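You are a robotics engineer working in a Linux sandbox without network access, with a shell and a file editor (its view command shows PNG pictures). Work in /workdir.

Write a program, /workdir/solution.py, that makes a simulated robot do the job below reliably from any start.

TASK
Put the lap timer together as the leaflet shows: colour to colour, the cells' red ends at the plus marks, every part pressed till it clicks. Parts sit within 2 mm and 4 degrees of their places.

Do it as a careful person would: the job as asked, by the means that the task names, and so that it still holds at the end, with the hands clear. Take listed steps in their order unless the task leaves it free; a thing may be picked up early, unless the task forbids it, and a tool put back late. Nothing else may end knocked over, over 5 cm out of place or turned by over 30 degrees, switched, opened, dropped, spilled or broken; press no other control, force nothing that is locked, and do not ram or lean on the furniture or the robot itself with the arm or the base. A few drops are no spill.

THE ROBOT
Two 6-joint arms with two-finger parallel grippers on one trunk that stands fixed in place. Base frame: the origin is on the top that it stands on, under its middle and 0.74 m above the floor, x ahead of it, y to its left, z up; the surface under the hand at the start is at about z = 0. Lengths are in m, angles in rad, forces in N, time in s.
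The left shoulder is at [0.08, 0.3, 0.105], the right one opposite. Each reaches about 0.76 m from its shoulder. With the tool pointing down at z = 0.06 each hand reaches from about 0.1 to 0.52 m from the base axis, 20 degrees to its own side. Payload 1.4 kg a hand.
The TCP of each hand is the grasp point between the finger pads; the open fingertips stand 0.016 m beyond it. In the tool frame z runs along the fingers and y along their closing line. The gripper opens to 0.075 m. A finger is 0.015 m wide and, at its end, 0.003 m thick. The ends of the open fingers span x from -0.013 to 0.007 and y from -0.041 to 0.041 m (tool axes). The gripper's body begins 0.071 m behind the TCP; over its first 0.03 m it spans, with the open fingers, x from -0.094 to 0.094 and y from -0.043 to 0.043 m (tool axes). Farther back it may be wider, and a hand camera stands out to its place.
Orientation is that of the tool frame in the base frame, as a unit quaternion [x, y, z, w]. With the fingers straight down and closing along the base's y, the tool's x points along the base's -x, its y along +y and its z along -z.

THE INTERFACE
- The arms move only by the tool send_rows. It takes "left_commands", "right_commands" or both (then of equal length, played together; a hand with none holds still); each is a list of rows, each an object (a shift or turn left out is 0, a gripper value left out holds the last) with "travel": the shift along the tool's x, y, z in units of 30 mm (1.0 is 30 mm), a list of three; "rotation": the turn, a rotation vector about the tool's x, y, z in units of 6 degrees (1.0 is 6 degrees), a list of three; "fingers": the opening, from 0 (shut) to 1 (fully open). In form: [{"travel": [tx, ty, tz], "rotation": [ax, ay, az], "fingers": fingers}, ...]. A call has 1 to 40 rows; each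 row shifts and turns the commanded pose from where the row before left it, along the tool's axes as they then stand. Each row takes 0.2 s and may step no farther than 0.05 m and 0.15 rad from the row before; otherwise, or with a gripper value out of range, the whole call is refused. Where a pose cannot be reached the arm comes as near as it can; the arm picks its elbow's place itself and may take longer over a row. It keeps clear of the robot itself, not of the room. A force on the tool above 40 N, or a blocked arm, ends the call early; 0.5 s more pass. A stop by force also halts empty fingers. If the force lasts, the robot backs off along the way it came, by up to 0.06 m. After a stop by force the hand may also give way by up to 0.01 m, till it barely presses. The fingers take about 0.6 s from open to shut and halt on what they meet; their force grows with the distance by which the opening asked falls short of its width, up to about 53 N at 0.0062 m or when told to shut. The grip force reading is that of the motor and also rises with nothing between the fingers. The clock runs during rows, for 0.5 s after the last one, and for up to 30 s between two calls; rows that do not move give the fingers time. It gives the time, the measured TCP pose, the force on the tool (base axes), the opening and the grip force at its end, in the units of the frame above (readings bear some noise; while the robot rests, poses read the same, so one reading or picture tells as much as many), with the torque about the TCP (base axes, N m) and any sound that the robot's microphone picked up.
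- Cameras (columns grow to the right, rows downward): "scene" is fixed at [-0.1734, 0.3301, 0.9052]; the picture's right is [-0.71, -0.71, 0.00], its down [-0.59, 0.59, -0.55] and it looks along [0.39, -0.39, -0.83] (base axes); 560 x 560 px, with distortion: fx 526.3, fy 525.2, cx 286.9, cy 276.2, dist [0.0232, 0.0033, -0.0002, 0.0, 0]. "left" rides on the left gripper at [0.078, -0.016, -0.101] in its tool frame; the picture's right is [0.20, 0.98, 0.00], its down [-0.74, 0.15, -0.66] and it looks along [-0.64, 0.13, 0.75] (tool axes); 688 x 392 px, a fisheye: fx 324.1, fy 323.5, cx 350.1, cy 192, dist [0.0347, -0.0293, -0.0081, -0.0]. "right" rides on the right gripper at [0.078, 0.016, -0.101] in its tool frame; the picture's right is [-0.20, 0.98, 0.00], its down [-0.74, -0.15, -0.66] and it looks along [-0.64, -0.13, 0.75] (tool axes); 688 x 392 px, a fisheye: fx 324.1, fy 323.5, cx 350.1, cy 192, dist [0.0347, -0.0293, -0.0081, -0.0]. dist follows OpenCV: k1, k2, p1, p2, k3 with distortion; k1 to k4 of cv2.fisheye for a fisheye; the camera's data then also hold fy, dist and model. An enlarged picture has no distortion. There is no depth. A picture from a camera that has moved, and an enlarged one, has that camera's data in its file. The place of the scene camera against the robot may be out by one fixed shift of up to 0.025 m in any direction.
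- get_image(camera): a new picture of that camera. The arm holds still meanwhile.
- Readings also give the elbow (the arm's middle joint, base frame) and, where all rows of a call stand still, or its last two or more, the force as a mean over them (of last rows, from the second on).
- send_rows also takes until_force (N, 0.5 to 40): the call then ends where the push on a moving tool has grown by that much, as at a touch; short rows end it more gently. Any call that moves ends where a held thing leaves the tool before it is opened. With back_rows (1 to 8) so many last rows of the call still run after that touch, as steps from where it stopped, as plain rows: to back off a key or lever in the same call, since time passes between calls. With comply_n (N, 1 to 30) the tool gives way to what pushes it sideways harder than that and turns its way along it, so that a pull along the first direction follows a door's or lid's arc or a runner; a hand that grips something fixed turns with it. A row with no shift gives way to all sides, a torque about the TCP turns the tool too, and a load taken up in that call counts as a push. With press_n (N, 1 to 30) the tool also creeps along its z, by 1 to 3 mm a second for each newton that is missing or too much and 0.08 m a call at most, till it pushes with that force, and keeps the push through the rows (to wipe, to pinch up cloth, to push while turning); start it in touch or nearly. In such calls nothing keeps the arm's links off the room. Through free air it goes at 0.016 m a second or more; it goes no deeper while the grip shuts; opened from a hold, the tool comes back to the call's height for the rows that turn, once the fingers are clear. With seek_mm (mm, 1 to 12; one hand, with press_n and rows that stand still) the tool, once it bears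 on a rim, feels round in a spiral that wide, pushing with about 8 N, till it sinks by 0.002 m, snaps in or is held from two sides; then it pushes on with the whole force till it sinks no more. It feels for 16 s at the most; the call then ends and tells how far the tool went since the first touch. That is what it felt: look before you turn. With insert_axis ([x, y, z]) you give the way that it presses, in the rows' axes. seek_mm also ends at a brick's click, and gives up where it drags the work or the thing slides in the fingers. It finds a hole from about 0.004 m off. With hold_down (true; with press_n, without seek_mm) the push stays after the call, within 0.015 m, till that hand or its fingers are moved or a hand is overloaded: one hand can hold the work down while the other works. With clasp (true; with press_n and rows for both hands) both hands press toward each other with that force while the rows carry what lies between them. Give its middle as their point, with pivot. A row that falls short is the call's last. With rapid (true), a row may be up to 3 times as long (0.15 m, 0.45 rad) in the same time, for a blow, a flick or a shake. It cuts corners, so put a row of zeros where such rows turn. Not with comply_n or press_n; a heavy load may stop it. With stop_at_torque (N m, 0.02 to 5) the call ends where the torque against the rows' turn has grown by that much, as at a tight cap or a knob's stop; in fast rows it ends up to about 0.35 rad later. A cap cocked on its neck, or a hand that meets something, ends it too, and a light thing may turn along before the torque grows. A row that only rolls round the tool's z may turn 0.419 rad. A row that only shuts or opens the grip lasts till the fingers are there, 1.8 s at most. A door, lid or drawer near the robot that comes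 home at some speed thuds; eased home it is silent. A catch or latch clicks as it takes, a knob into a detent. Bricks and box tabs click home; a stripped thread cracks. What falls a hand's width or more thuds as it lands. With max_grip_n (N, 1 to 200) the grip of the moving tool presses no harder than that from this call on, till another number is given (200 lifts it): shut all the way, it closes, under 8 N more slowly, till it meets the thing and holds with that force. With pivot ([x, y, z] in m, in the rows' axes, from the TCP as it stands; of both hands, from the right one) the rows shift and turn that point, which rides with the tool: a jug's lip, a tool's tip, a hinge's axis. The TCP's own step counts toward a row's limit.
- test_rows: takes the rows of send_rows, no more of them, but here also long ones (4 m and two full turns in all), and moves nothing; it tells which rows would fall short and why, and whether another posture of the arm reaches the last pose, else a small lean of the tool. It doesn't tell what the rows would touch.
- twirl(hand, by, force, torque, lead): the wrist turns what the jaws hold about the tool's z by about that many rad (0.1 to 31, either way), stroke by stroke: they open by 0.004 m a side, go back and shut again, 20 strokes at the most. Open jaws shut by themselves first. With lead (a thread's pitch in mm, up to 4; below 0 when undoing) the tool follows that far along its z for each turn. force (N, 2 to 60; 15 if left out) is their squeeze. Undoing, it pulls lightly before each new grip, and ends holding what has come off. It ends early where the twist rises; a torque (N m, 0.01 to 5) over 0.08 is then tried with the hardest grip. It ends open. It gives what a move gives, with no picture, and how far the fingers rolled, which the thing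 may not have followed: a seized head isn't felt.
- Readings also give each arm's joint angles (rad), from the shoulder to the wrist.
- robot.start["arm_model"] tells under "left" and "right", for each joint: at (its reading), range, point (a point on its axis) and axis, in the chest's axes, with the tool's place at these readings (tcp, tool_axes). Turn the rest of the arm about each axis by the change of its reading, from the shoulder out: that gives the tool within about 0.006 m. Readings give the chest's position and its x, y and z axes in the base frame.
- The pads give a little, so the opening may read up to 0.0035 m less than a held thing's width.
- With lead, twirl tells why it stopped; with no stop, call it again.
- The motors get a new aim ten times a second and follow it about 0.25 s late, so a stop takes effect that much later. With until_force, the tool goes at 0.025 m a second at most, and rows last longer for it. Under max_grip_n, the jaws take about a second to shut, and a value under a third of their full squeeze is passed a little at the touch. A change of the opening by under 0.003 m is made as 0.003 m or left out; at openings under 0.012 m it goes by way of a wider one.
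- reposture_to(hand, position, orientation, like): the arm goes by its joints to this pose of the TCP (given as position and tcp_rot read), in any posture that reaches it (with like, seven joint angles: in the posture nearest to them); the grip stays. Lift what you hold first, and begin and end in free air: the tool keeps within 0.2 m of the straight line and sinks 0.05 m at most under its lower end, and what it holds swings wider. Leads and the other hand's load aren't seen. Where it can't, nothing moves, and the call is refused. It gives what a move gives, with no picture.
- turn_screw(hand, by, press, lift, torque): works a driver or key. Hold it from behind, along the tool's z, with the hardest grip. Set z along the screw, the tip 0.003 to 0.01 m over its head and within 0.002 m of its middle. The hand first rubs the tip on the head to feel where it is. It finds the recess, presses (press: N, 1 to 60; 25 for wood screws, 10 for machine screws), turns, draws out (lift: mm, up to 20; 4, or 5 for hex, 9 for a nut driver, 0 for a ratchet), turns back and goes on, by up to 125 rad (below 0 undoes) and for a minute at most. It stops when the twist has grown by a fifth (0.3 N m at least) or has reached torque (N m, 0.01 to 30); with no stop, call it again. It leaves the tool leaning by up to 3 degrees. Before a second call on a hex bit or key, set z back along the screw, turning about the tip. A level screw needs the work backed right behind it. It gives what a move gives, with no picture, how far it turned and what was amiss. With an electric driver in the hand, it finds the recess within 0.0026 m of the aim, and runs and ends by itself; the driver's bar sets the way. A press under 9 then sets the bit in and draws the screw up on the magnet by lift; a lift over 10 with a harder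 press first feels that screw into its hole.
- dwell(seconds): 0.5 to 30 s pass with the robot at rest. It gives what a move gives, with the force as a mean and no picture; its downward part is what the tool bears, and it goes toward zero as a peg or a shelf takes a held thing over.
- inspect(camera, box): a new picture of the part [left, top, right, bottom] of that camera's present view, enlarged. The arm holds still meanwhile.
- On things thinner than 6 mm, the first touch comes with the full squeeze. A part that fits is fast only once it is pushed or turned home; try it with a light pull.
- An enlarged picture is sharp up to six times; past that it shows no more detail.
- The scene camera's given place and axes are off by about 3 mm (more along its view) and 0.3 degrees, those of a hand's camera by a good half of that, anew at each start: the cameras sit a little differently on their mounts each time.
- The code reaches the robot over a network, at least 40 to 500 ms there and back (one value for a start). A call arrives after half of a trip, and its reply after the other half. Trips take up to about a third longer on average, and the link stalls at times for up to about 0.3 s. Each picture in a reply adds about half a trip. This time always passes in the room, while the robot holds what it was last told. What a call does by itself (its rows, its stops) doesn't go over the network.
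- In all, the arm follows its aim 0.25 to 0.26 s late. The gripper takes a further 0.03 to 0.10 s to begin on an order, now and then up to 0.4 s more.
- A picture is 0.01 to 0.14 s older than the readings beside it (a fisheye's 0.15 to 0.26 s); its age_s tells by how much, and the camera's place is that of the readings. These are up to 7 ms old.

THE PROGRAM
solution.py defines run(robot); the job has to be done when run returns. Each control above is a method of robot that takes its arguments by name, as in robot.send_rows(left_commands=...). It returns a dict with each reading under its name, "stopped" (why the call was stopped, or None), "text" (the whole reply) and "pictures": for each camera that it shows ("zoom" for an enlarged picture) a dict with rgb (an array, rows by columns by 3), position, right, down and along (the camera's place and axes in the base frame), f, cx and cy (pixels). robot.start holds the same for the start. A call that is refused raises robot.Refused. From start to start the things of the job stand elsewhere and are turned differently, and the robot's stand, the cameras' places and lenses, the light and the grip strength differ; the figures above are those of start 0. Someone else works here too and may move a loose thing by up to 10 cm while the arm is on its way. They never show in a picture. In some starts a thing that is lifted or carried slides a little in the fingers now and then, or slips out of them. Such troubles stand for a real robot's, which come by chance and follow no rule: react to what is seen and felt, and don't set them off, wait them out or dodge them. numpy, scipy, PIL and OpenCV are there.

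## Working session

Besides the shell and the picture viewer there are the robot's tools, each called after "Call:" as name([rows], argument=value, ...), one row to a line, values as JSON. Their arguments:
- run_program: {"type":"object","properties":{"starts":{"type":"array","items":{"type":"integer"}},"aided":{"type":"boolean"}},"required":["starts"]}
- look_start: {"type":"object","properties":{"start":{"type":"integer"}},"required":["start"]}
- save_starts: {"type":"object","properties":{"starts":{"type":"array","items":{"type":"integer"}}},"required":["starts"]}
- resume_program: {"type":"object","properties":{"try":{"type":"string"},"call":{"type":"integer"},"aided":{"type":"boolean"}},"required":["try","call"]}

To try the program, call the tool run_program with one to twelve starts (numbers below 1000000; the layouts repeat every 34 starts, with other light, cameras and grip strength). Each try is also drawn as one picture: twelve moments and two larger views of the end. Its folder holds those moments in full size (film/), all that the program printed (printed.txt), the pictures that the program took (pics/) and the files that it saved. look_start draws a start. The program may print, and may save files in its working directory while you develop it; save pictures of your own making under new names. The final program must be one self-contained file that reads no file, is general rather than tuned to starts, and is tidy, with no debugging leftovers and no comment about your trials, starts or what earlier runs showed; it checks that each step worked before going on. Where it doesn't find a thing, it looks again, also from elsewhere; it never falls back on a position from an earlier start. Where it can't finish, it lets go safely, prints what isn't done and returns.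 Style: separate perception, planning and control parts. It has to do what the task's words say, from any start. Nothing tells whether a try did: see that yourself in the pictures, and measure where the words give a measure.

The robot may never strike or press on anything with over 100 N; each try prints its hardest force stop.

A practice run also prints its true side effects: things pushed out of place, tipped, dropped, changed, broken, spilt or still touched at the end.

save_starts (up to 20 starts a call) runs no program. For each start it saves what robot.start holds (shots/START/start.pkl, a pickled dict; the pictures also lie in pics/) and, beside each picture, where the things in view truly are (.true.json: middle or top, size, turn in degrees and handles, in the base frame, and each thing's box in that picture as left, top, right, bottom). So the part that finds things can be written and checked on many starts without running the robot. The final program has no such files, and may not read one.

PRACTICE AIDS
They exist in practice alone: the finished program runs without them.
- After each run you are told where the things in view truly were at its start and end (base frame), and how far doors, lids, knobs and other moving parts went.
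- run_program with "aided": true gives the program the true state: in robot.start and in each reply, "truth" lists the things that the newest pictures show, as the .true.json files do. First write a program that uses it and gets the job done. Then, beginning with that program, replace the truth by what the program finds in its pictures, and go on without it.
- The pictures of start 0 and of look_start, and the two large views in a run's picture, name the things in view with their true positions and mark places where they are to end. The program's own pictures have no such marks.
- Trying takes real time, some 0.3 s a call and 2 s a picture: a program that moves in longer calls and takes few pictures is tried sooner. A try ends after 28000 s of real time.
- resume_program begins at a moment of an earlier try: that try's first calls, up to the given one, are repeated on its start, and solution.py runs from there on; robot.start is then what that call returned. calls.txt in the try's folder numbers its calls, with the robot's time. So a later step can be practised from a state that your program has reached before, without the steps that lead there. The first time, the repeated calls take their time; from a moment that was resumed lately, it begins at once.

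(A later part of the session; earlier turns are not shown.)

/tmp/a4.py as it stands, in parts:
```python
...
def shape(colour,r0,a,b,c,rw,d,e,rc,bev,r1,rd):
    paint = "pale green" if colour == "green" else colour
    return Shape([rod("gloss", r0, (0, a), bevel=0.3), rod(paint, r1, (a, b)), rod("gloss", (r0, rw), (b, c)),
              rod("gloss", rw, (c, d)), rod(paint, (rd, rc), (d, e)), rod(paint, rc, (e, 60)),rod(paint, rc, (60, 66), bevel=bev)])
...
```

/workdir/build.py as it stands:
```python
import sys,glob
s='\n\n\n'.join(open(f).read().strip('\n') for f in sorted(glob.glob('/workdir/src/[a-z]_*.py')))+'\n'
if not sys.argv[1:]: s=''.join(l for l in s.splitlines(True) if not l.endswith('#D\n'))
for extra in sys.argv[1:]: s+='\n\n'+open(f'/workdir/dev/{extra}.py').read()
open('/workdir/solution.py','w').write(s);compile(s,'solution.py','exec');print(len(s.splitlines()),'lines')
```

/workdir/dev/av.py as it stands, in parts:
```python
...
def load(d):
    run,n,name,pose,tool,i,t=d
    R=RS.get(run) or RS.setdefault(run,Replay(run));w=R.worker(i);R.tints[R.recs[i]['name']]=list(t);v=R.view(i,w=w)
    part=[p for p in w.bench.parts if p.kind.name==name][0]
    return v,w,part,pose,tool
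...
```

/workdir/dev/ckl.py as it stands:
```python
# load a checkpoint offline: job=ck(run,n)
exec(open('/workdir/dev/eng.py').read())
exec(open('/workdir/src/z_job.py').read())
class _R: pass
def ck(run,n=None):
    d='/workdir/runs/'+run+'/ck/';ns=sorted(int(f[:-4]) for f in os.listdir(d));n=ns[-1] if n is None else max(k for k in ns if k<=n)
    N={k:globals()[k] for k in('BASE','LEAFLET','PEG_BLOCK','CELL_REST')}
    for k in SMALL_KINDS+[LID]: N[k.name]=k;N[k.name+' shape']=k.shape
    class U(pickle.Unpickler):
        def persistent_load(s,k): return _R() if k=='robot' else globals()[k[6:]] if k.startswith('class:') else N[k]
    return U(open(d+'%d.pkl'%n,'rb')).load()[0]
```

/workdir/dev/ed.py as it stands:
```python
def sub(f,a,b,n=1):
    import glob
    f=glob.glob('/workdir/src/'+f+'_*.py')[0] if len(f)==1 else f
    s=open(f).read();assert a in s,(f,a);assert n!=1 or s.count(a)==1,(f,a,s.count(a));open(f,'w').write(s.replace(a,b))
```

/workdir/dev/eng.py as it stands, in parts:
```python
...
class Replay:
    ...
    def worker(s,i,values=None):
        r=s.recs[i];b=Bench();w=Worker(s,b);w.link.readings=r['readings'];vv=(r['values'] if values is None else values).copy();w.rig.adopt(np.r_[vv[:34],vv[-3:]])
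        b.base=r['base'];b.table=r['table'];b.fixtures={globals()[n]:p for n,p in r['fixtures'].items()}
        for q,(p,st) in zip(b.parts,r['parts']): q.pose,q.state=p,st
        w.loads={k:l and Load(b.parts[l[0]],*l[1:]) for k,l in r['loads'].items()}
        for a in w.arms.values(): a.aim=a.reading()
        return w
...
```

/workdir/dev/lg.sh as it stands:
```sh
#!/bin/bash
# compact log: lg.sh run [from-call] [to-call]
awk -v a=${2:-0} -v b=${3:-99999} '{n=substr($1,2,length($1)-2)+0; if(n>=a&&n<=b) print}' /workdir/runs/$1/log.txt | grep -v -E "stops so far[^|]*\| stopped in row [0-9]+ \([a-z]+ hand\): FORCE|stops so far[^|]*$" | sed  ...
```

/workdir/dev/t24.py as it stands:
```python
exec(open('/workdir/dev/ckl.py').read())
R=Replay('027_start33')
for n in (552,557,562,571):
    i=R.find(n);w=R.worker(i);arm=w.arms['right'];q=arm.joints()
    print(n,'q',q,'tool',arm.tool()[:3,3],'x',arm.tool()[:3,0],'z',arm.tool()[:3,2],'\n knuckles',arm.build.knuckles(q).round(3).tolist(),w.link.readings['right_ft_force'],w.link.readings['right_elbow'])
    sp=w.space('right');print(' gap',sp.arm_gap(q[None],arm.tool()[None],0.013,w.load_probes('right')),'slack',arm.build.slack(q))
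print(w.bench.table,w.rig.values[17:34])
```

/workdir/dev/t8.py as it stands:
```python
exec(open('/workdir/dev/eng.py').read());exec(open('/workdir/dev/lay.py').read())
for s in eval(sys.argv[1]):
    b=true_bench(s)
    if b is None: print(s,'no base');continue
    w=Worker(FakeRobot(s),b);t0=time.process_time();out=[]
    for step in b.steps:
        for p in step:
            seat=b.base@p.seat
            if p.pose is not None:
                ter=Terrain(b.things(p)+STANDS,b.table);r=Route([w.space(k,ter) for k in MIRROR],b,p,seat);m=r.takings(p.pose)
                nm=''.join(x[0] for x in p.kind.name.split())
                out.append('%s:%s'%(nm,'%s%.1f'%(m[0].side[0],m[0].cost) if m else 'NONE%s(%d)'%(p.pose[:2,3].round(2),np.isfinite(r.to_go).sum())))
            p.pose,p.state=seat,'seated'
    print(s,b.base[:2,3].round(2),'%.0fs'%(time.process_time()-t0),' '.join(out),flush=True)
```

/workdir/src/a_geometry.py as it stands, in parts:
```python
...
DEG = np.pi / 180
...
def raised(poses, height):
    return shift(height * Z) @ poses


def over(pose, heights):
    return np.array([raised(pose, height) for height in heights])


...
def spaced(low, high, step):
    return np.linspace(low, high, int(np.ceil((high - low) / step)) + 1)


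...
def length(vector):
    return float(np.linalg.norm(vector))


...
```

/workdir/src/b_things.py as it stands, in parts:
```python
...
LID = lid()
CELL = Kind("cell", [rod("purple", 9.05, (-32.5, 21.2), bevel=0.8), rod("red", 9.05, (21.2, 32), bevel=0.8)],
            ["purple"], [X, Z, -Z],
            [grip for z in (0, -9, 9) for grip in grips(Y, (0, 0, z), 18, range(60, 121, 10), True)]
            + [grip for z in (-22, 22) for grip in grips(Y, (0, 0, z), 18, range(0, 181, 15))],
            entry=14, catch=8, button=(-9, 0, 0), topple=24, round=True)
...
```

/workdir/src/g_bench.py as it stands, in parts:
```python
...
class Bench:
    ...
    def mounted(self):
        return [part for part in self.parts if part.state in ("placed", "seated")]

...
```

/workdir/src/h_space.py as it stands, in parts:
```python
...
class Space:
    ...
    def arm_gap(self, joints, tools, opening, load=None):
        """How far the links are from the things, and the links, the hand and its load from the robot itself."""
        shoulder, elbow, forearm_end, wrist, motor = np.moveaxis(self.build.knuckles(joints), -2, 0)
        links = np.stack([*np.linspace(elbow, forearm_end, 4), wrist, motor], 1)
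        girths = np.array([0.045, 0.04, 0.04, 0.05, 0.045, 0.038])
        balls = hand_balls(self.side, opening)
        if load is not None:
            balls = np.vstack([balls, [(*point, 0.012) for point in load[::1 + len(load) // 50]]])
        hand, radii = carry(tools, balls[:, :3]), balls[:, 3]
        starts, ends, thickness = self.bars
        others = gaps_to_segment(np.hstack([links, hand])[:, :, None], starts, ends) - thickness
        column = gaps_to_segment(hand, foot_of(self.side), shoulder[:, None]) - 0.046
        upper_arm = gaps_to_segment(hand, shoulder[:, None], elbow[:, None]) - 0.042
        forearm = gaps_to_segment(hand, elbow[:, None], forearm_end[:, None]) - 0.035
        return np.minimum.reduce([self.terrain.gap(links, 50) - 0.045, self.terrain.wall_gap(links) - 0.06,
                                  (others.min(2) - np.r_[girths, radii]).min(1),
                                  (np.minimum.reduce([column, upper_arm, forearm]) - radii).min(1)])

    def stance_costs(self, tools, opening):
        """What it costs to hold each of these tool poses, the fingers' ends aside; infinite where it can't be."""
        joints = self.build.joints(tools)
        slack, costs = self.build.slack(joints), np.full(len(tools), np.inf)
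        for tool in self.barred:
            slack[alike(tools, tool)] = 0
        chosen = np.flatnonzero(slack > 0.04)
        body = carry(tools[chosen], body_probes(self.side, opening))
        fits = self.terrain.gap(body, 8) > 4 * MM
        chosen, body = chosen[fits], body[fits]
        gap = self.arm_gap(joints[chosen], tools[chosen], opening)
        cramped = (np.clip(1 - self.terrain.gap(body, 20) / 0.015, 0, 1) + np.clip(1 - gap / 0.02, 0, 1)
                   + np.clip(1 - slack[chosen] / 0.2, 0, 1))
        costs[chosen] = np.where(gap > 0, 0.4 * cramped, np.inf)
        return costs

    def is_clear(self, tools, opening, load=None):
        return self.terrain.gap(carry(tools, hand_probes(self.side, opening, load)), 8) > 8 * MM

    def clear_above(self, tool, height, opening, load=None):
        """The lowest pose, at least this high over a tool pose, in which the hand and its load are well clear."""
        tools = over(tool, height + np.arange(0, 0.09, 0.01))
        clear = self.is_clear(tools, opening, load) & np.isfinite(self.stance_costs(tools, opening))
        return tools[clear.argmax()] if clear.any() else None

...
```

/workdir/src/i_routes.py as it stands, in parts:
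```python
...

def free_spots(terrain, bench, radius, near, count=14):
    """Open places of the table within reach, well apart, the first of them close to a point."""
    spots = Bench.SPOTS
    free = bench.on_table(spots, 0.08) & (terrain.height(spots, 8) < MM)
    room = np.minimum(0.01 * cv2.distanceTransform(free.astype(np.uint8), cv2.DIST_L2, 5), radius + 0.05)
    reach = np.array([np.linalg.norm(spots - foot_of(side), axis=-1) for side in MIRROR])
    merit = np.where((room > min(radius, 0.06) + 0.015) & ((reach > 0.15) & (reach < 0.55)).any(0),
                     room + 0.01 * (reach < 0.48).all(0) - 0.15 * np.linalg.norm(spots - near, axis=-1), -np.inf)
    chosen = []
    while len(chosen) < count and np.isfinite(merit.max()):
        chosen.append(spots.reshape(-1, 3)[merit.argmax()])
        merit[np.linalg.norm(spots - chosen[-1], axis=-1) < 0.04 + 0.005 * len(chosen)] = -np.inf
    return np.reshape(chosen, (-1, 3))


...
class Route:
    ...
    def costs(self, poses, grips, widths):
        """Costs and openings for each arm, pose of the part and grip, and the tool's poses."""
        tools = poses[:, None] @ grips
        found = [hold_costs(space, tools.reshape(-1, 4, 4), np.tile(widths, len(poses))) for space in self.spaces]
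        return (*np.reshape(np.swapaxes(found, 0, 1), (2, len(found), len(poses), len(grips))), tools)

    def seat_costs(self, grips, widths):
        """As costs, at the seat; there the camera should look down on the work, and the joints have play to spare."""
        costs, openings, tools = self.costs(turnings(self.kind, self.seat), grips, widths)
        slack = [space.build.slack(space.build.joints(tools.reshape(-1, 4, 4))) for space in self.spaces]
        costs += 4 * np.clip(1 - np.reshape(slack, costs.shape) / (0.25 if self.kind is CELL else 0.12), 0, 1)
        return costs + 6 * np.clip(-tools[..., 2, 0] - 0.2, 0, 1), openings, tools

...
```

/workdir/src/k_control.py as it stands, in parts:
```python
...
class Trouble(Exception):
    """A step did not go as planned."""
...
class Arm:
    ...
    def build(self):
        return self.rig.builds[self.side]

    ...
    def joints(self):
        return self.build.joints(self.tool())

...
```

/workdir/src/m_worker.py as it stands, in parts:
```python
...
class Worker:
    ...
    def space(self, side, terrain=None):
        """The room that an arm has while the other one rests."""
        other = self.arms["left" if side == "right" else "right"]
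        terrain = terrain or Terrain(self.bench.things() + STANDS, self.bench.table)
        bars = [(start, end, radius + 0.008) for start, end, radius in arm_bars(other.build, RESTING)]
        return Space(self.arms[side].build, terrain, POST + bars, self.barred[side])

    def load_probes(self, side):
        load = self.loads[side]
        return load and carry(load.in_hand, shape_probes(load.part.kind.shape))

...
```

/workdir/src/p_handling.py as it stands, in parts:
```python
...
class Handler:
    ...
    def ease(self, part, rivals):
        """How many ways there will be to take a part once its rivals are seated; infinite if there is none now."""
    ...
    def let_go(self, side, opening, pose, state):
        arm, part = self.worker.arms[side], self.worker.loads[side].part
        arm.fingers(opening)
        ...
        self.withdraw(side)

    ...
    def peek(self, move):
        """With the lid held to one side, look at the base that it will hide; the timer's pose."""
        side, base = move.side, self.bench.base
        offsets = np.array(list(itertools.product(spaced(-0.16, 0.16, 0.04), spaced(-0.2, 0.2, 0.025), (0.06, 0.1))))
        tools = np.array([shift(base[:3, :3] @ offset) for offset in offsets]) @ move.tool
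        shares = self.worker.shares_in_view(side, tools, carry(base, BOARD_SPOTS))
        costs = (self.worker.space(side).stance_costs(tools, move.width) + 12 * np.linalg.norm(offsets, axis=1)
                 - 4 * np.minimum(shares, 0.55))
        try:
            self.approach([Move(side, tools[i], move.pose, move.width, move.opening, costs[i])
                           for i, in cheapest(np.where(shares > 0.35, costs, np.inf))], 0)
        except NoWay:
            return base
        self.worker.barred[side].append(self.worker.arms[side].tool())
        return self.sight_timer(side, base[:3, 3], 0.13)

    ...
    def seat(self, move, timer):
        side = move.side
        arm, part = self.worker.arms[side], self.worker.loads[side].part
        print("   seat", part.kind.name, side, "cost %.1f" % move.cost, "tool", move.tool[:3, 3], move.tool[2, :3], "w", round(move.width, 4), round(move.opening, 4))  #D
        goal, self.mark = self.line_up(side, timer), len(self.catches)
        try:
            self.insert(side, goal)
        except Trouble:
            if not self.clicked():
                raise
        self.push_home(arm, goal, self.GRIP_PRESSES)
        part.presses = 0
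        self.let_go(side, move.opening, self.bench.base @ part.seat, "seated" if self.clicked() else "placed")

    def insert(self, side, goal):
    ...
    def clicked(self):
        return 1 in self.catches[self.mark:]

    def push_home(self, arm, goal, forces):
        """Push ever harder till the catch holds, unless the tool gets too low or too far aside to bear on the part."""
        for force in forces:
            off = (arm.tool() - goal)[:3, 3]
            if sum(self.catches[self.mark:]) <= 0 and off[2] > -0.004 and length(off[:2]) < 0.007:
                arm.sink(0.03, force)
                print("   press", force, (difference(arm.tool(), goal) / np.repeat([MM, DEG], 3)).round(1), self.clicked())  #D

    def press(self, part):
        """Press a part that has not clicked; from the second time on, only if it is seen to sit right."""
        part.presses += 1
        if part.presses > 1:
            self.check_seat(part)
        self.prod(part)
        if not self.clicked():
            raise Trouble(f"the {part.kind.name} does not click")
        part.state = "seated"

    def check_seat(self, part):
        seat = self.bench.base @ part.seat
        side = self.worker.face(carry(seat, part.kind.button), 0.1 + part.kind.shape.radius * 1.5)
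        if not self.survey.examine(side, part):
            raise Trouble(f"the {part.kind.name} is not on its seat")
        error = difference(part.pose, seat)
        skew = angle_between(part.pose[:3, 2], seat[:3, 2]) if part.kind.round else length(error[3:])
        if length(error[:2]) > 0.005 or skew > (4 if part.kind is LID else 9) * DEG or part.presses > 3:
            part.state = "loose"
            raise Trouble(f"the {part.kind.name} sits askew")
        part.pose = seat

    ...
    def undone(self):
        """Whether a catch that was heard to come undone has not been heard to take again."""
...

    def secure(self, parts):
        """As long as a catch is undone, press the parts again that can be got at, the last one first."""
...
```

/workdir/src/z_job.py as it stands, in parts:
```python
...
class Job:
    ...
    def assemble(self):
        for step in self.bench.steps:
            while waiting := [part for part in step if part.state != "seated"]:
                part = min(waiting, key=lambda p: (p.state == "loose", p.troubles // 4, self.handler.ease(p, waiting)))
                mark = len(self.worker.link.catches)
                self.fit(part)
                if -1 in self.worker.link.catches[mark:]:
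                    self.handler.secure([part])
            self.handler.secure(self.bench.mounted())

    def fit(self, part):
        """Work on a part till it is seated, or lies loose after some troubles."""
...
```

```bash
cd /workdir && python - <<'EOF'
exec(open('/workdir/dev/ed.py').read())
# B: the load counts against the robot's own links
sub('h',"balls = np.vstack([balls, [(*point, 0.012) for point in load[::1 + len(load) // 50]]])","balls = np.vstack([balls, np.column_stack([load, np.full(len(load), 0.012)])])")
sub('h',"def stance_costs(self, tools, opening):","def stance_costs(self, tools, opening, load=None):")
sub('h',"gap = self.arm_gap(joints[chosen], tools[chosen], opening)\n","gap = self.arm_gap(joints[chosen], tools[chosen], opening, load)\n")
sub('h',"""tools = over(tool, height + np.arange(0, 0.09, 0.01))
        clear = self.is_clear(tools, opening, load) & np.isfinite(self.stance_costs(tools, opening))""","""tools = over(tool, height + spaced(0, 0.08, 0.004))
        clear = self.is_clear(tools, opening, load) & np.isfinite(self.stance_costs(tools, opening, load))""")
sub('p',"""        costs = (self.worker.space(side).stance_costs(tools, move.width) + 12 * np.linalg.norm(offsets, axis=1)
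                 - 4 * np.minimum(shares, 0.55))
""","""        costs = (self.worker.space(side).stance_costs(tools, move.width, self.worker.load_probes(side))
                 + 12 * np.linalg.norm(offsets, axis=1) - 4 * np.minimum(shares, 0.55))
""")
# C: a part counts as home only while its catch holds
sub('p',"""        self.let_go(side, move.opening, self.bench.base @ part.seat, "seated" if self.clicked() else "placed")
""","""        self.let_go(side, move.opening, self.bench.base @ part.seat, "placed")
        if self.clicked():
            part.state = "seated"
""")
sub('p',"""        return 1 in self.catches[self.mark:]
""","""        \"\"\"Whether the catch of the present seat has been heard to take, and not to come undone again.\"\"\"
        return sum(self.catches[self.mark:]) > 0
""")
sub('p',"if sum(self.catches[self.mark:]) <= 0 and off[2]","if not self.clicked() and off[2]")
sub('p',"""        \"\"\"Press a part that has not clicked; from the second time on, only if it is seen to sit right.\"\"\"
""","""        \"\"\"Press a part that has not clicked; a second time only if it is seen to sit right.\"\"\"
""")
sub('p',"""        if length(error[:2]) > 0.005 or skew > (4 if part.kind is LID else 9) * DEG or part.presses > 3:
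            part.state = "loose"
            raise Trouble(f"the {part.kind.name} sits askew")
""","""        if length(error[:2]) > 0.005 or skew > (4 if part.kind is LID else 9) * DEG or part.presses > 2:
            part.state = "loose"
            raise Trouble(f"the {part.kind.name} has to be taken off and seated anew")
""")
sub('z',"""                part = min(waiting, key=lambda p: (p.state == "loose", p.troubles // 4, self.handler.ease(p, waiting)))
                mark = len(self.worker.link.catches)
                self.fit(part)
                if -1 in self.worker.link.catches[mark:]:
                    self.handler.secure([part])
""","""                self.fit(min(waiting, key=lambda part: (part.troubles // 4, self.handler.ease(part, waiting))))
""")
EOF
grep -n "secure\|\.state" src/*.py | cut -c1-170; cat src/g_bench.py | sed -n 1,76p; python dev/t24.py | cut -c1-200 | grep gap
```

```text
src/b_things.py:163:        self.state = "loose"  # then "held", "placed" (on its seat but not yet home) and "seated"
src/g_bench.py:24:                  if part.pose is not None and part.state != "held" and part not in left_out]
src/g_bench.py:29:        return [part for part in self.parts if part.state in ("placed", "seated")]
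src/n_survey.py:93:            if part.state == "loose" and part.pose is not None and part not in known:
src/n_survey.py:124:        part.pose, part.state = None, "loose"
src/n_survey.py:149:        riders = [part for part in bench.parts if part.state == "seated" and face is BASE]
src/p_handling.py:88:        near = [other for other in self.bench.parts if other is not part and other.state == "loose"
src/p_handling.py:123:        self.worker.loads[move.side], part.state = Load(part, in_hand, move.width), "held"
src/p_handling.py:202:        self.worker.loads[side], part.pose, part.state = None, pose, state
src/p_handling.py:268:            part.state = "seated"
src/p_handling.py:313:        part.state = "seated"
src/p_handling.py:323:            part.state = "loose"
src/p_handling.py:349:    def secure(self, parts):
src/p_handling.py:353:            if part.state == "seated" and self.undone():
src/z_job.py:18:            while waiting := [part for part in step if part.state != "seated"]:
src/z_job.py:20:            self.handler.secure(self.bench.mounted())
src/z_job.py:27:        while part.state != "seated" and (part.troubles < limit or part.state != "loose"):
src/z_job.py:43:        if part.state == "placed":
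src/z_job.py:72:    undone = [part.kind.name for part in job.bench.parts if part.state != "seated"]


# ======================================================================================
# What is known of the work table
# ======================================================================================

class Bench:
    """The table's corners, what has been seen of it, and the poses of the base, the parts and the other things."""

    SPOTS = level_grid(np.arange(-0.3, 1, 0.01), np.arange(-1, 1, 0.01), 0)

    def __init__(self):
        self.steps = leaflet_steps()
        self.parts = [part for step in self.steps for part in step]
        self.table = np.array([[-0.05, -0.42], [0.49, 0.42]])  # at first just the room that the hands start in
        self.wood = np.zeros(self.SPOTS.shape[:2], bool)
        self.doubt = np.ones(self.SPOTS.shape[:2], np.float32)  # how likely a missing part is to lie there
        self.base = None
        self.fixtures = {}

    def things(self, *left_out):
        """Shapes and poses of all that stands on the table, but for the parts or shapes named."""
        things = [(part.kind.shape, part.pose) for part in self.parts
                  if part.pose is not None and part.state != "held" and part not in left_out]
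        return things + [(shape, pose) for shape, pose in [(BASE, self.base), *self.fixtures.items()]
                         if pose is not None and shape not in left_out]

    def mounted(self):
        return [part for part in self.parts if part.state in ("placed", "seated")]

    def timer_face(self):
        """The shape that the timer is known by, the base or else the lid over it, and its pose in the timer."""
        return next(((LID.shape, part.seat) for part in self.mounted() if part.kind is LID), (BASE, np.eye(4)))

    def move_timer(self, pose):
        self.base = flat_pose(*pose[:2, 3], heading(pose[:3, 0]))
        for part in self.mounted():
            part.pose = self.base @ part.seat

    def on_table(self, points, margin=0.0):
        return np.all((points[..., :2] > self.table[0] + margin) & (points[..., :2] < self.table[1] - margin), -1)

    def measure_table(self, view):
        """Widen the table to the wood that a view shows."""
        self.wood |= view.sample((view.mask("wood") > 0.5) & ~view.cover(view.blockers), view.project(self.SPOTS))
        solid = cv2.morphologyEx(self.wood.astype(np.uint8), cv2.MORPH_OPEN, np.ones((5, 5)))
        count, labels, boxes, _ = cv2.connectedComponentsWithStats(cv2.dilate(solid, np.ones((3, 3))))
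        if count > 1:
            spots = self.SPOTS[(labels == 1 + boxes[1:, 4].argmax()) & (solid > 0), :2]
            for axis in (0, 1):
                lines, counts = np.unique(spots[:, axis], return_counts=True)
                ends = lines[counts >= min(12, counts.max())][[0, -1]] + (0.01, -0.01)
                self.table[:, axis] = np.sort([*self.table[:, axis], *ends])[[0, -1]]

    def note_seen(self, view):
        """Lower the doubt where a view shows the table sharply, and well away from whatever is in its way."""
        clear = ~view.cover(view.blockers + [entry for entry in self.fixtures.items() if entry[0] is LEAFLET],
                            0.03 * view.f)
        pixels = view.project(self.SPOTS)
        self.doubt[view.sample(clear, pixels) & view.shows(pixels, 30) & (view.scale(self.SPOTS) > 1 / MM)] *= 0.15

    def suspect(self, point, radius, weight):
        self.doubt += weight * np.exp(-np.sum((self.SPOTS - point)[..., :2] ** 2, -1) / radius ** 2)

    def most_doubtful(self, tried):
        """The point of the table within reach around which a missing part is most likely to lie."""
        reach = np.min([np.linalg.norm(self.SPOTS - foot_of(side), axis=-1) for side in MIRROR], axis=0)
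        doubt = self.doubt * (self.on_table(self.SPOTS, 0.02) & (reach < 0.62))
        doubt *= Terrain(self.things() + STANDS, self.table).height(self.SPOTS, 0) < 0.045
        gain = cv2.GaussianBlur(doubt, (0, 0), 6) * np.sqrt(doubt)
        for point in tried:
            gain *= 1 - 0.8 * np.exp(-np.sum((self.SPOTS - point) ** 2, -1) / 0.07 ** 2)
        return self.SPOTS.reshape(-1, 3)[gain.argmax()]

    def missing(self):
        return [part for part in self.parts if part.pose is None]
 gap [0.052] slack 0.3078408760872269
 gap [-0.013] slack 0.29305321643028726
 gap [0.051] slack 0.2915587085642204
 gap [-0.012] slack 0.28353367219963155
```

```bash
cd /workdir && python - <<'EOF'
exec(open('/workdir/dev/ed.py').read())
sub('z',"""                self.fit(min(waiting, key=lambda part: (part.troubles // 4, self.handler.ease(part, waiting))))
""","""                part = min(waiting, key=lambda p: (p.state == "loose", p.troubles // 4, self.handler.ease(p, waiting)))
                self.fit(part)
""")
sub('z',"self.handler.secure(self.bench.mounted())","self.handler.secure()")
sub('p',"""    def secure(self, parts):
        \"\"\"As long as a catch is undone, press the parts again that can be got at, the last one first.\"\"\"
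""","""    def secure(self):
        \"\"\"As long as a catch is undone, press the parts again that can be got at, the last one first.\"\"\"
        parts = self.bench.mounted()
""")
sub('p',"""            if part.state == "seated" and self.undone():""","""            if self.undone():""")
sub('i',"""        slack = [space.build.slack(space.build.joints(tools.reshape(-1, 4, 4))) for space in self.spaces]
        costs += 4 * np.clip(1 - np.reshape(slack, costs.shape) / (0.25 if self.kind is CELL else 0.12), 0, 1)
""","""        descent = np.reshape([tools, raised(tools, 3 * self.kind.entry)], (-1, 4, 4))
        slack = np.array([space.build.slack(space.build.joints(descent)).reshape(2, *tools.shape[:2]).min(0)
                          for space in self.spaces])
        costs += 4 * np.clip(1 - slack / (0.25 if self.kind is CELL else 0.12), 0, 1)
""")
EOF
grep -n "def raised" -A6 src/a_geometry.py; grep -n "def settled" -A32 src/e_finding.py; python dev/t25.py | cut -c1-220
```

```text
83:def raised(poses, height):
84-    return shift(height * Z) @ poses
85-
86-
87-def over(pose, heights):
88-    return np.array([raised(pose, height) for height in heights])
89-
171:def settled(shape, pose, eye, things):
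172-    """A pose moved along the line of sight till the shape rests on what is under it, if it nearly does."""
173-    points = carry(pose, np.vstack([shape.points] + [(s.points + s.points[::-1]) / 2 for s in shape.solids]))
174-    middle = carry(pose, shape.middle)
175-    points[:, :2] += 3 * MM * unit((middle - points)[:, :2])
176-    gap = np.min(points[:, 2] - support(points, things))
177-    return shift(-gap * (middle - eye) / (middle - eye)[2]) @ pose if -7 * MM < gap < 4 * MM else pose
178-
179-
180-class Sighting:
181-    """A part fitted to a view, with measures of how well it accounts for what is seen."""
182-
183-    def __init__(self, view, kind, guess, others, belief=None, reach=0.005):
184-        middle = guess[:3, :3] @ kind.shape.middle
185-        if belief is None:
186-            perched = kind is LID or support(carry(guess, kind.shape.points), others).max() > MM
187-            belief = stiffness((12, 12, 8 if perched else 3), (12, 12, 15) if perched else (4, 4, 15), about=middle)
188-        scale = view.scale(guess[:3, 3] + middle)
189-        self.kind, self.view = kind, view
190-        self.fit = Fit([view], kind.shape, guess, belief, max(5.0, reach * scale), others=others,
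191-                       count=600 if kind is LID else 260)
192-        self.pose = self.fit.pose
193-        self.fill, area, self.share = agreement(view, kind.shape, self.pose, others)
194-        self.merit = (self.fill - 0.45) * area + 6 * (self.fit.quality - 0.45) * self.fit.extent / MM
195-        self.fair = (self.fit.quality > 0.45 and self.fill > 0.6 and self.fit.quality + self.fill > 1.26
196-                     and self.share > 0.4 and self.fit.count > 15)
197-        self.good = self.fair and self.fit.quality > 0.58 and self.fill > 0.68
198-
199-
200-def recognise(view, kinds, pixel, others):
201-    """Sightings of the ways in which a part of these kinds may lie at a pixel."""
202-    rays = view.rays([pixel])
203-    depth, number, _, _ = view.first_hit([(shape, raised(pose, 0.012)) for shape, pose in others], rays)
[0.299 0.132 0.   ] [[-0.06 -0.47]
 [ 0.72  0.73]] {'left': 0, 'right': 0} [(True, array([0.614, 0.147])), (False, array([0.38, 0.39])), (False, array([ 0.258, -0.072]))]
[[2.1 0.4 1.  0.2 0.  1.4 0.  inf 1.3 inf inf inf inf inf]
 [inf inf inf inf inf inf inf inf inf inf inf 3.2 inf 2.1]]
3.5344826700623875 [0.298 0.13  0.064] [-0.002 -0.94  -0.342] [-0.002  0.342 -0.94 ]
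[ 1.018  0.809  0.941  1.089  1.378 -0.52 ] [ 1.017  0.837  0.763  1.239  1.377 -0.52 ]
clear [-0.045 -0.013 -0.003  0.007  0.017  0.027  0.037  0.047  0.057  0.067] 
stance [0.    0.    0.051 0.182   inf   inf   inf   inf   inf   inf] 
slack [ 0.381  0.231  0.174  0.109  0.023 -1.    -1.    -1.    -1.    -1.   ] 
gap [0.053 0.053 0.05  0.044 0.039   nan   nan   nan   nan   nan]
[0.298 0.13  0.12 ]
peek [ 1.3    0.352  1.411  1.046  1.471 -0.254] [0.147 0.09  0.126]
paths 9 alike False
110 [[0.25, -0.26], [0.32, -0.26], [0.37, -0.19], [0.38, -0.25], [0.42, -0.12], [0.43, -0.29], [0.43, -0.23], [0.43, -0.18], [0.48, -0.23], [0.51, -0.27], [0.52, -0.2]]
[  0 106]/workdir/src/h_space.py:85: RuntimeWarning: invalid value encountered in cast
  return np.clip(((points[..., :2] - self.CORNER) / self.CELL + 0.5).astype(np.int32), 0, self.CELLS - 1)
```

```bash
cd /workdir && python dev/t8.py "range(0,34,3)" > /tmp/t8_before.txt 2>&1; python - <<'EOF'
exec(open('/workdir/dev/ed.py').read())
sub('i',"""def free_spots(terrain, bench, radius, near, count=14):
    \"\"\"Open places of the table within reach, well apart, the first of them close to a point.\"\"\"
""","""def free_spots(terrain, bench, radius, near, count=16):
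    \"\"\"Open places of the table within reach, well apart, the first of them close to a point.

    Every third is one that both arms reach, as long as there are such.\"\"\"
""")
sub('i',"""    merit = np.where((room > min(radius, 0.06) + 0.015) & ((reach > 0.15) & (reach < 0.55)).any(0),
                     room + 0.01 * (reach < 0.48).all(0) - 0.15 * np.linalg.norm(spots - near, axis=-1), -np.inf)
""","""    shared = (reach < 0.48).all(0)
    merit = np.where((room > min(radius, 0.06) + 0.015) & ((reach > 0.15) & (reach < 0.55)).any(0),
                     room + 0.01 * shared - 0.15 * np.linalg.norm(spots - near, axis=-1), -np.inf)
""")
sub('i',"chosen.append(spots.reshape(-1, 3)[merit.argmax()])","chosen.append(spots.reshape(-1, 3)[np.argmax(merit + shared * (len(chosen) % 3 == 2))])")
EOF
python dev/t25.py 2>&1| tail -3 | cut -c1-320;  python dev/t8.py "range(0,34,3)" > /tmp/t8_after.txt 2>&1; paste -d'\n' /tmp/t8_before.txt /tmp/t8_after.txt | cut -c1-170
```

```text
paths 9 alike False
100 [[0.23, -0.25], [0.23, 0.37], [0.31, -0.26], [0.38, -0.25], [0.42, -0.12], [0.43, -0.23], [0.43, -0.18], [0.44, -0.28], [0.48, -0.23], [0.52, -0.2], [0.53, -0.28]]
[ 4 92]
0 [ 0.3  -0.17] 20s rr:l6.9 yr:r6.4 gr:l7.9 br:l4.0 c:r4.0 c:r0.0 p:r4.3 l:r0.1 ra:r4.2 ya:r4.6 ga:l6.2 ba:r3.3 k:r0.0
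0 [ 0.3  -0.17] 24s rr:l6.9 yr:r6.4 gr:l7.9 br:l4.0 c:r4.0 c:r0.0 p:r4.3 l:r0.1 ra:r4.2 ya:r4.6 ga:l6.2 ba:r3.3 k:r0.0
3 [ 0.25 -0.17] 19s rr:l4.2 yr:l4.5 gr:l6.2 br:r6.2 c:r0.3 c:r0.0 p:r4.1 l:r0.1 ra:r5.9 ya:l5.7 ga:r5.9 ba:l4.1 k:r0.0
3 [ 0.25 -0.17] 15s rr:l4.2 yr:l4.5 gr:l6.2 br:r6.2 c:r0.3 c:r0.0 p:r4.1 l:r0.1 ra:r5.9 ya:l5.7 ga:r5.9 ba:l4.1 k:r0.0
6 no base
6 no base
9 [0.3  0.03] 16s rr:l7.0 yr:l6.8 gr:l4.7 br:l4.1 c:r2.5 c:r0.0 p:r4.2 l:r0.1 ra:l4.7 ya:l3.9 ga:l5.8 ba:l4.5 k:r0.0
9 [0.3  0.03] 15s rr:l7.0 yr:l6.8 gr:l4.7 br:l4.1 c:r2.5 c:r0.0 p:r4.2 l:r0.1 ra:l4.7 ya:l3.9 ga:l5.8 ba:l4.5 k:r0.0
12 [ 0.3  -0.07] 13s rr:l6.9 yr:l7.0 gr:l7.4 br:r3.8 c:r0.1 c:r0.0 p:l4.4 l:r0.0 ra:l3.4 ya:r4.6 ga:l6.3 ba:r4.6 k:r0.0
12 [ 0.3  -0.07] 14s rr:l6.9 yr:l7.0 gr:l7.7 br:r3.8 c:r0.1 c:r0.0 p:l4.4 l:r0.0 ra:l3.4 ya:r4.5 ga:l6.3 ba:r4.6 k:r0.0
15 [0.3  0.13] 8s rr:l6.7 yr:l6.5 gr:l6.5 br:l4.4 c:l0.1 c:r0.1 l:r3.6 ra:l4.7 ya:l6.4 ga:l5.9 ba:l3.9 k:r0.2
15 [0.3  0.13] 11s rr:l6.7 yr:l6.5 gr:l6.5 br:l4.4 c:l0.1 c:r0.1 l:r3.6 ra:l4.7 ya:l6.4 ga:l5.9 ba:l3.9 k:r0.2
18 [0.3  0.13] 10s rr:l3.9 yr:l4.7 gr:l3.9 br:r3.9 c:l0.0 c:l0.7 p:l4.0 l:r1.1 ra:l3.8 ya:l3.6 ga:l6.9 ba:l4.3
18 [0.3  0.13] 13s rr:l3.9 yr:l4.7 gr:l3.9 br:r3.9 c:l0.0 c:l0.7 p:l4.0 l:r1.1 ra:l3.8 ya:l3.6 ga:l6.9 ba:l4.3
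21 [ 0.3  -0.07] 11s rr:l6.6 yr:l4.1 gr:l6.3 c:r3.0 c:NONE[ 0.24 -0.27](32) p:l3.9 l:r0.0 ra:r4.5 ya:l6.9 ga:l5.5 ba:r6.0 k:r0.0
21 [ 0.3  -0.07] 12s rr:l6.6 yr:l4.1 gr:l6.3 c:r3.0 c:NONE[ 0.24 -0.27](32) p:l3.9 l:r0.0 ra:r4.5 ya:l6.9 ga:l5.6 ba:r6.0 k:r0.0
24 [0.3  0.13] 12s rr:l4.4 yr:l6.3 gr:l4.4 br:l6.4 c:l0.1 c:l2.4 p:r7.2 l:r3.6 ra:l4.0 ya:l3.6 ga:l6.6 k:l0.0
24 [0.3  0.13] 17s rr:l4.4 yr:l6.3 gr:l4.4 br:l6.4 c:l0.1 c:l2.4 p:r7.2 l:r3.6 ra:l4.0 ya:l3.6 ga:l6.6 k:l0.0
27 [0.3  0.03] 13s yr:l6.8 gr:l6.5 br:l4.3 c:l1.3 c:r0.0 p:r6.2 l:r3.0 ra:l7.0 ya:l3.7 ga:l5.8 ba:l5.1
27 [0.3  0.03] 14s yr:l6.8 gr:l6.3 br:l4.3 c:l1.3 c:r0.0 p:r6.2 l:r3.0 ra:l7.0 ya:l3.6 ga:l5.8 ba:l5.1
30 [0.3  0.13] 16s rr:l7.0 yr:l7.7 gr:l7.2 br:l6.1 c:l1.3 c:l0.0 p:r5.2 l:r1.2 ra:l4.0 ya:l3.7 ga:l4.2 ba:l3.5 k:l0.0
30 [0.3  0.13] 12s rr:l7.0 yr:l7.7 gr:l7.2 br:l6.1 c:l1.3 c:l0.0 p:r5.2 l:r1.2 ra:l4.0 ya:l3.7 ga:l4.2 ba:l3.5 k:l0.0
33 [ 0.3  -0.17] 15s rr:l7.4 yr:l6.8 gr:l6.7 br:r6.1 c:r2.8 c:r0.6 p:r6.7 l:r1.1 ra:r4.1 ya:l4.0 ga:r3.9 ba:r5.9 k:r0.0
33 [ 0.3  -0.17] 18s rr:l7.4 yr:l6.8 gr:l6.7 br:r6.1 c:r2.8 c:r0.6 p:r6.7 l:r1.1 ra:r4.1 ya:l4.0 ga:r3.9 ba:r5.9 k:r0.0
```

```bash
cd /workdir && ls runs/027_start40/ck | sort -n | tail -12 | tr '\n' ' '; cat > dev/opts.py <<'EOF'
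STOP=lambda job,part: job.worker.link.readings['time_s']>3000
RESUME='/workdir/runs/027_start40/ck/755.pkl'
def PATCH(job):
    p=[p for p in job.bench.parts if p.kind.name=='green aerial'][0];p.state='placed';p.presses=0;job.handler.mark=len(job.handler.catches)
EOF
python build.py x_common xj
```

```text
664.pkl 678.pkl 684.pkl 698.pkl 704.pkl 718.pkl 755.pkl 769.pkl 775.pkl 789.pkl 932.pkl 947.pkl 2655 lines
```

Call:
resume_program(try="027_start40", call=755)

```text
start 40: the program ran to its end; ended at 3195 s after 1045 calls; force stops 0; side effects: none; picture: runs/028_start40/film.png
truly, at the start (base frame, m): red receiver middle [0.458, 0.247, 0.011], turned -90.0 degrees; yellow receiver middle [0.436, 0.011, 0.011], turned 76.0 degrees; green receiver middle [0.544, 0.356, 0.011], turned 97.0 degrees; blue receiver middle [0.281, 0.308, 0.011], turned 68.0 degrees; purple cell middle [0.09, -0.16, 0.009], turned -43.0 degrees; purple cell middle [0.291, -0.144, 0.013], turned -74.0 degrees; processor module middle [0.176, -0.04, 0.014], turned -120.0 degrees; grey timer lid middle [0.401, -0.326, 0.024], turned -167.0 degrees; red stub aerial middle [0.246, 0.258, 0.008], turned -162.0 degrees; yellow stub aerial middle [0.416, 0.148, 0.016], turned -18.0 degrees; green stub aerial middle [0.35, 0.434, 0.008], turned 96.0 degrees; blue stub aerial middle [0.185, 0.354, 0.008], turned 14.0 degrees; orange menu knob middle [0.373, -0.189, 0.008], turned -166.0 degrees; peg block middle [0.38, 0.262, 0.011], turned -83.0 degrees; cell rest middle [0.267, -0.151, 0.004], turned -74.0 degrees; leaflet middle [0.609, 0.07, 0.133], turned -90.0 degrees
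truly, at the end (base frame, m): red receiver middle [0.338, 0.101, 0.037], turned -90.0 degrees; yellow receiver middle [0.228, 0.016, 0.058], turned -71.0 degrees; green receiver middle [0.211, -0.032, 0.059], turned -30.0 degrees; blue receiver middle [0.194, -0.065, 0.057], turned -111.0 degrees; purple cell middle [0.271, -0.033, 0.027], turned -89.0 degrees; purple cell middle [0.269, 0.091, 0.027], turned -90.0 degrees; processor module middle [0.269, 0.004, 0.036], turned -90.0 degrees; grey timer lid middle [0.189, 0.013, 0.047], turned -112.0 degrees; red stub aerial middle [0.214, 0.179, 0.033], turned 14.0 degrees; yellow stub aerial middle [0.208, 0.025, 0.096], turned -156.0 degrees; green stub aerial middle [0.2, -0.019, 0.099], turned 166.0 degrees; blue stub aerial middle [0.173, -0.061, 0.095], turned 103.0 degrees; orange menu knob middle [0.373, -0.189, 0.008], turned -166.0 degrees; cell rest middle [0.266, -0.151, 0.004], turned -74.0 degrees; timer base middle [0.304, 0.029, 0.016], turned -90.0 degrees; leaflet middle [0.609, 0.07, 0.133], turned -90.0 degrees
RESULT ['red aerial', 'green aerial', 'knob'] troubles 16 cpu 279
```

```bash
cd /workdir && W=190 dev/lg.sh 028_start40 755 860 | head -90
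```

```text
[759] timer 0.98 314 [0.7 -2.1 1. -0.1 -0.2 -0.1] [0.34 0.31 0.69 0.3 0.27 0.2]
[763] prod touch [0.1 -0.4 1.9 -0.2 -0.1 -0.2] False
[764] press 10 [0.4 -0.5 1.4 -0.4 -0.2 -0.2] False
[765] press 18 [0.7 0.1 0.4 -0.9 -0.6 -0.1] False
[766] press 28 [-0.3 -0.3 -1.5 -1.5 -1.1 -0.1] False
[772] timer 0.97 512 [2.1 -0.3 0.8 -0.1 -0.2 0.1] [0.16 0.08 0.21 0.14 0.13 0.1]
[776] prod touch [0.9 -1. 2.3 -0.4 -0.5 0.2] False
[777] press 10 [3.8 -2.9 2.3 -1.3 -1.9 0.1] False
[778] press 18 [9. -5.3 1. -2.4 -4. 0.4] False
[783] timer 0.94 538 [1.5 -0.1 0.7 -0.1 0.1 0.1] [0.18 0.14 0.33 0.16 0.24 0.08]
[787] prod touch [-0.5 0. 0.7 -0.3 -0.3 0.1] False
[788] press 10 [-0.8 -0.2 0.6 -0.3 -0.3 0.] False
[789] press 18 [-1.2 0. -0. -0.3 -0.4 0.] False
[790] press 28 [-1. 0.3 -1.9 -1.2 -1.3 0.1] False
[796] timer 0.84 451 [0. 0.1 0.7 0.1 -0. -0.] [0.08 0.08 0.14 0.12 0.17 0.07]
[800] prod touch [0.9 0.1 1.2 0.3 -0.2 0.2] False
[801] press 10 [1. 0.9 1.1 0.4 -0.3 0.3] False
[802] press 18 [1.5 1. 1.2 0.6 -0.9 -0.1] False
[803] press 28 [1.4 2. -0.1 0.5 -2.6 -0.3] False
[809] timer 0.96 273 [1.2 -0.6 1.3 -0. -0.1 0.2] [0.37 0.52 1.02 0.39 0.28 0.23]
[813] prod touch [0.8 -0.4 1.8 -0.6 -0.3 0.1] False
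[814] press 10 [0.4 -1.1 0.7 -0.4 -0.3 0.1] False
[815] press 18 [1.4 -0.5 0.3 -0.8 -0.8 0.2] False
[816] press 28 [0. -1.4 -1.8 -1.5 -1. 0.3] False
[822] timer 0.92 534 [1.1 0.7 0.6 -0.2 -0. 0.2] [0.12 0.08 0.23 0.15 0.21 0.06]
[826] prod touch [0.8 -5.7 4.4 -2.4 -0.3 -0.] False
[827] press 10 [-0.5 -9.7 4.2 -4.9 0. -0.2] False
[832] timer 0.96 545 [1. -0.8 1. -0.1 -0.1 -0.1] [0.16 0.08 0.25 0.14 0.18 0.08]
[836] prod touch [0.1 1.5 0. -0. -0.5 -0.] False
[837] press 10 [-0.1 1.4 -0.5 -0. -0.5 -0.] False
[838] press 18 [-0.7 1.7 -0.8 -0.3 -0.5 -0.2] False
[839] press 28 [-1.6 1.8 -2.3 -1.1 -1.2 -0.2] False
[848] timer 0.94 463 [-0.3 -0.8 0.2 -0.1 -0.1 -0.] [0.08 0.09 0.16 0.12 0.15 0.06]
[852] prod touch [1.4 -0.4 2.8 -0.1 -0.8 -0.3] False
[853] press 10 [1.3 0.1 1.4 -0.4 -1.3 -0.2] False
[854] press 18 [1. -0. 1. -0.4 -1.7 -0.3] False
[855] press 28 [1. -1.1 0.4 -0.9 -3. -0.] False
```

View /workdir/runs/028_start40/film.png

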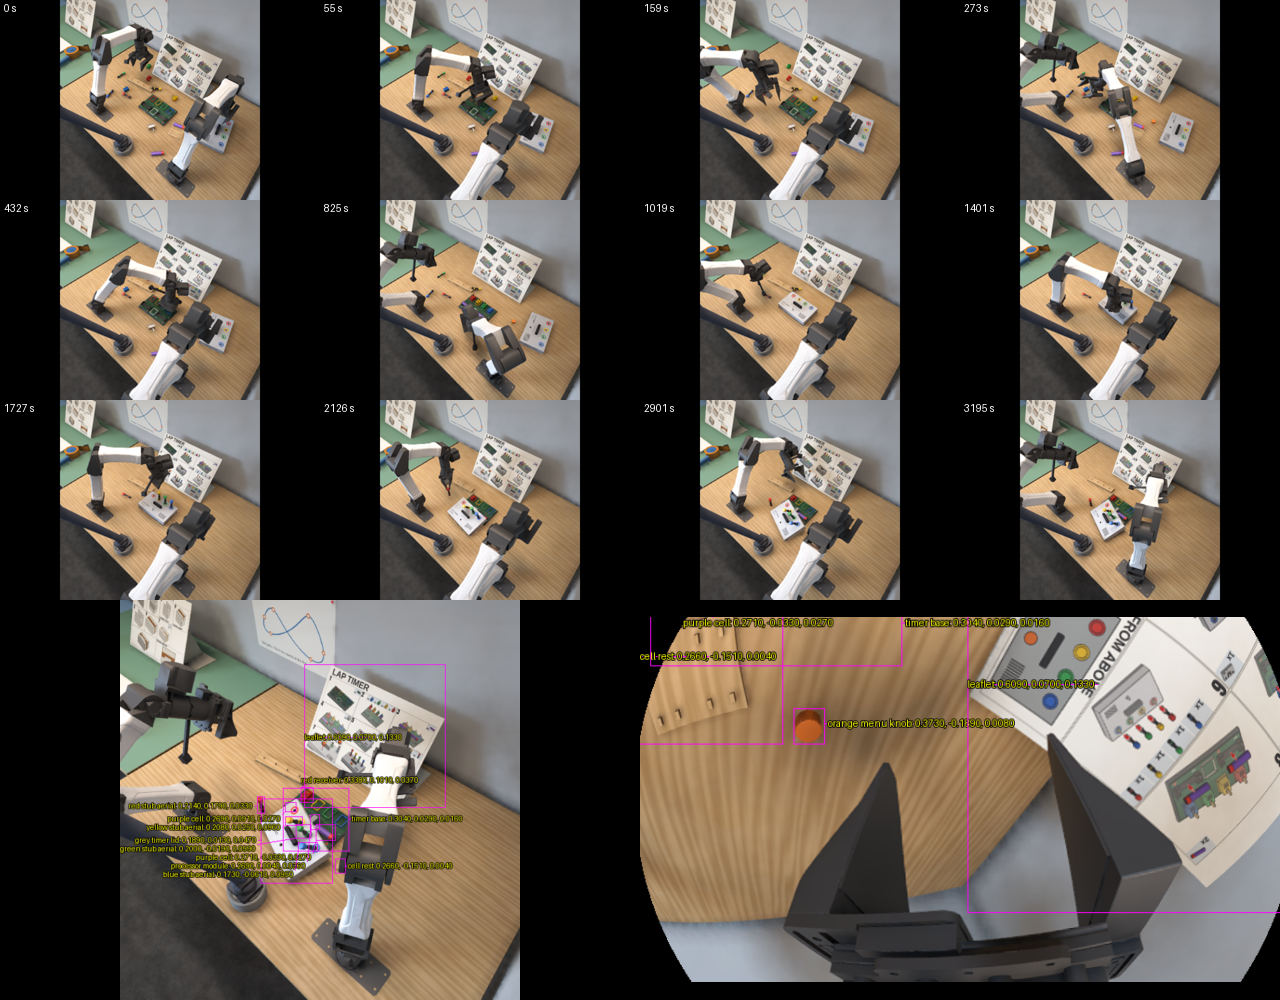

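```bash
cd /workdir && W=190 dev/lg.sh 028_start40 856 1045 | grep -v -E "timer 0|prod touch|press (10|18|28) .*False" | head -70
```

```text
(no output)
```

```bash
cd /workdir && grep -n "" runs/028_start40/log.txt | sed -n '30,140p' | grep -v -E "timer 0|press (10|18|28) .*False" | cut -c1-190 | head -80
```

```text
34:[852]    prod touch [ 1.4 -0.4  2.8 -0.1 -0.8 -0.3] False
39:[867]    prod touch [ 0.5 -0.2  2.2 -0.4  0.1  0.3] False
44:[880]    prod touch [ 1.3 -2.1  2.5 -0.3 -0.4 -0.2] False
47:[890]    prod touch [ 0.3  0.9  1.2 -0.1 -0.3  0.3] False
52:[903]    prod touch [ 0.9  0.5  1.8  0.5 -0.8 -0.1] False
57:[916]    prod touch [ 0.2 -0.2  1.3 -0.2 -0.1 -0.2] False
62:[929]    prod touch [ 2.4 -3.   3.3 -1.2 -1.1 -0.1] False
65:[939]    prod touch [ 0.1 -0.  -0.1 -0.1 -0.2 -0.1] False
70:[952]    prod touch [-0.  -0.   1.7  0.2 -0.3 -0.1] False
75:[965]    prod touch [ 0.5 -0.2  1.3 -0.1 -0.5  0.1] False
80:[978]    prod touch [ 1.3 -1.   1.9 -0.2 -0.5 -0.1] False
83:[988]    prod touch [-0.  -0.1  1.2  0.1 -0.4 -0.3] False
88:[1001]    prod touch [-1.  -0.4  2.   0.  -0.3 -0.1] False
93:[1014]    prod touch [-0.1 -0.2  1.5 -0.6 -0.3 -0.2] False
98:[1027]    prod touch [ 1.9 -1.9  2.4 -0.  -0.  -0.3] False
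101:[1037]    prod touch [ 0.3 -0.1  1.6 -0.1 -0.2  0.2] False
106:[1050]    prod touch [-0.   0.4  1.8  0.1  0.   0.1] False
111:[1065]    prod touch [-1.5  0.5  0.8  0.1 -0.1  0.3] False
116:[1080]    prod touch [ 1.1 -1.   2.1 -0.7 -0.4 -0. ] False
119:[1090]    prod touch [-0.4 -1.4  3.3 -0.4 -0.1 -0.1] False
124:[1103]    prod touch [-0.2 -0.   1.5 -0.   0.1 -0.1] False
129:[1118]    prod touch [-1.   1.5  4.9  0.6  0.1  0.3] False
134:[1133]    prod touch [ 0.1 -1.5  2.8 -0.6 -0.4  0. ] False
138:[1144]    prod touch [ 0.8  2.3  3.6  0.2 -0.5  0.4] False
```

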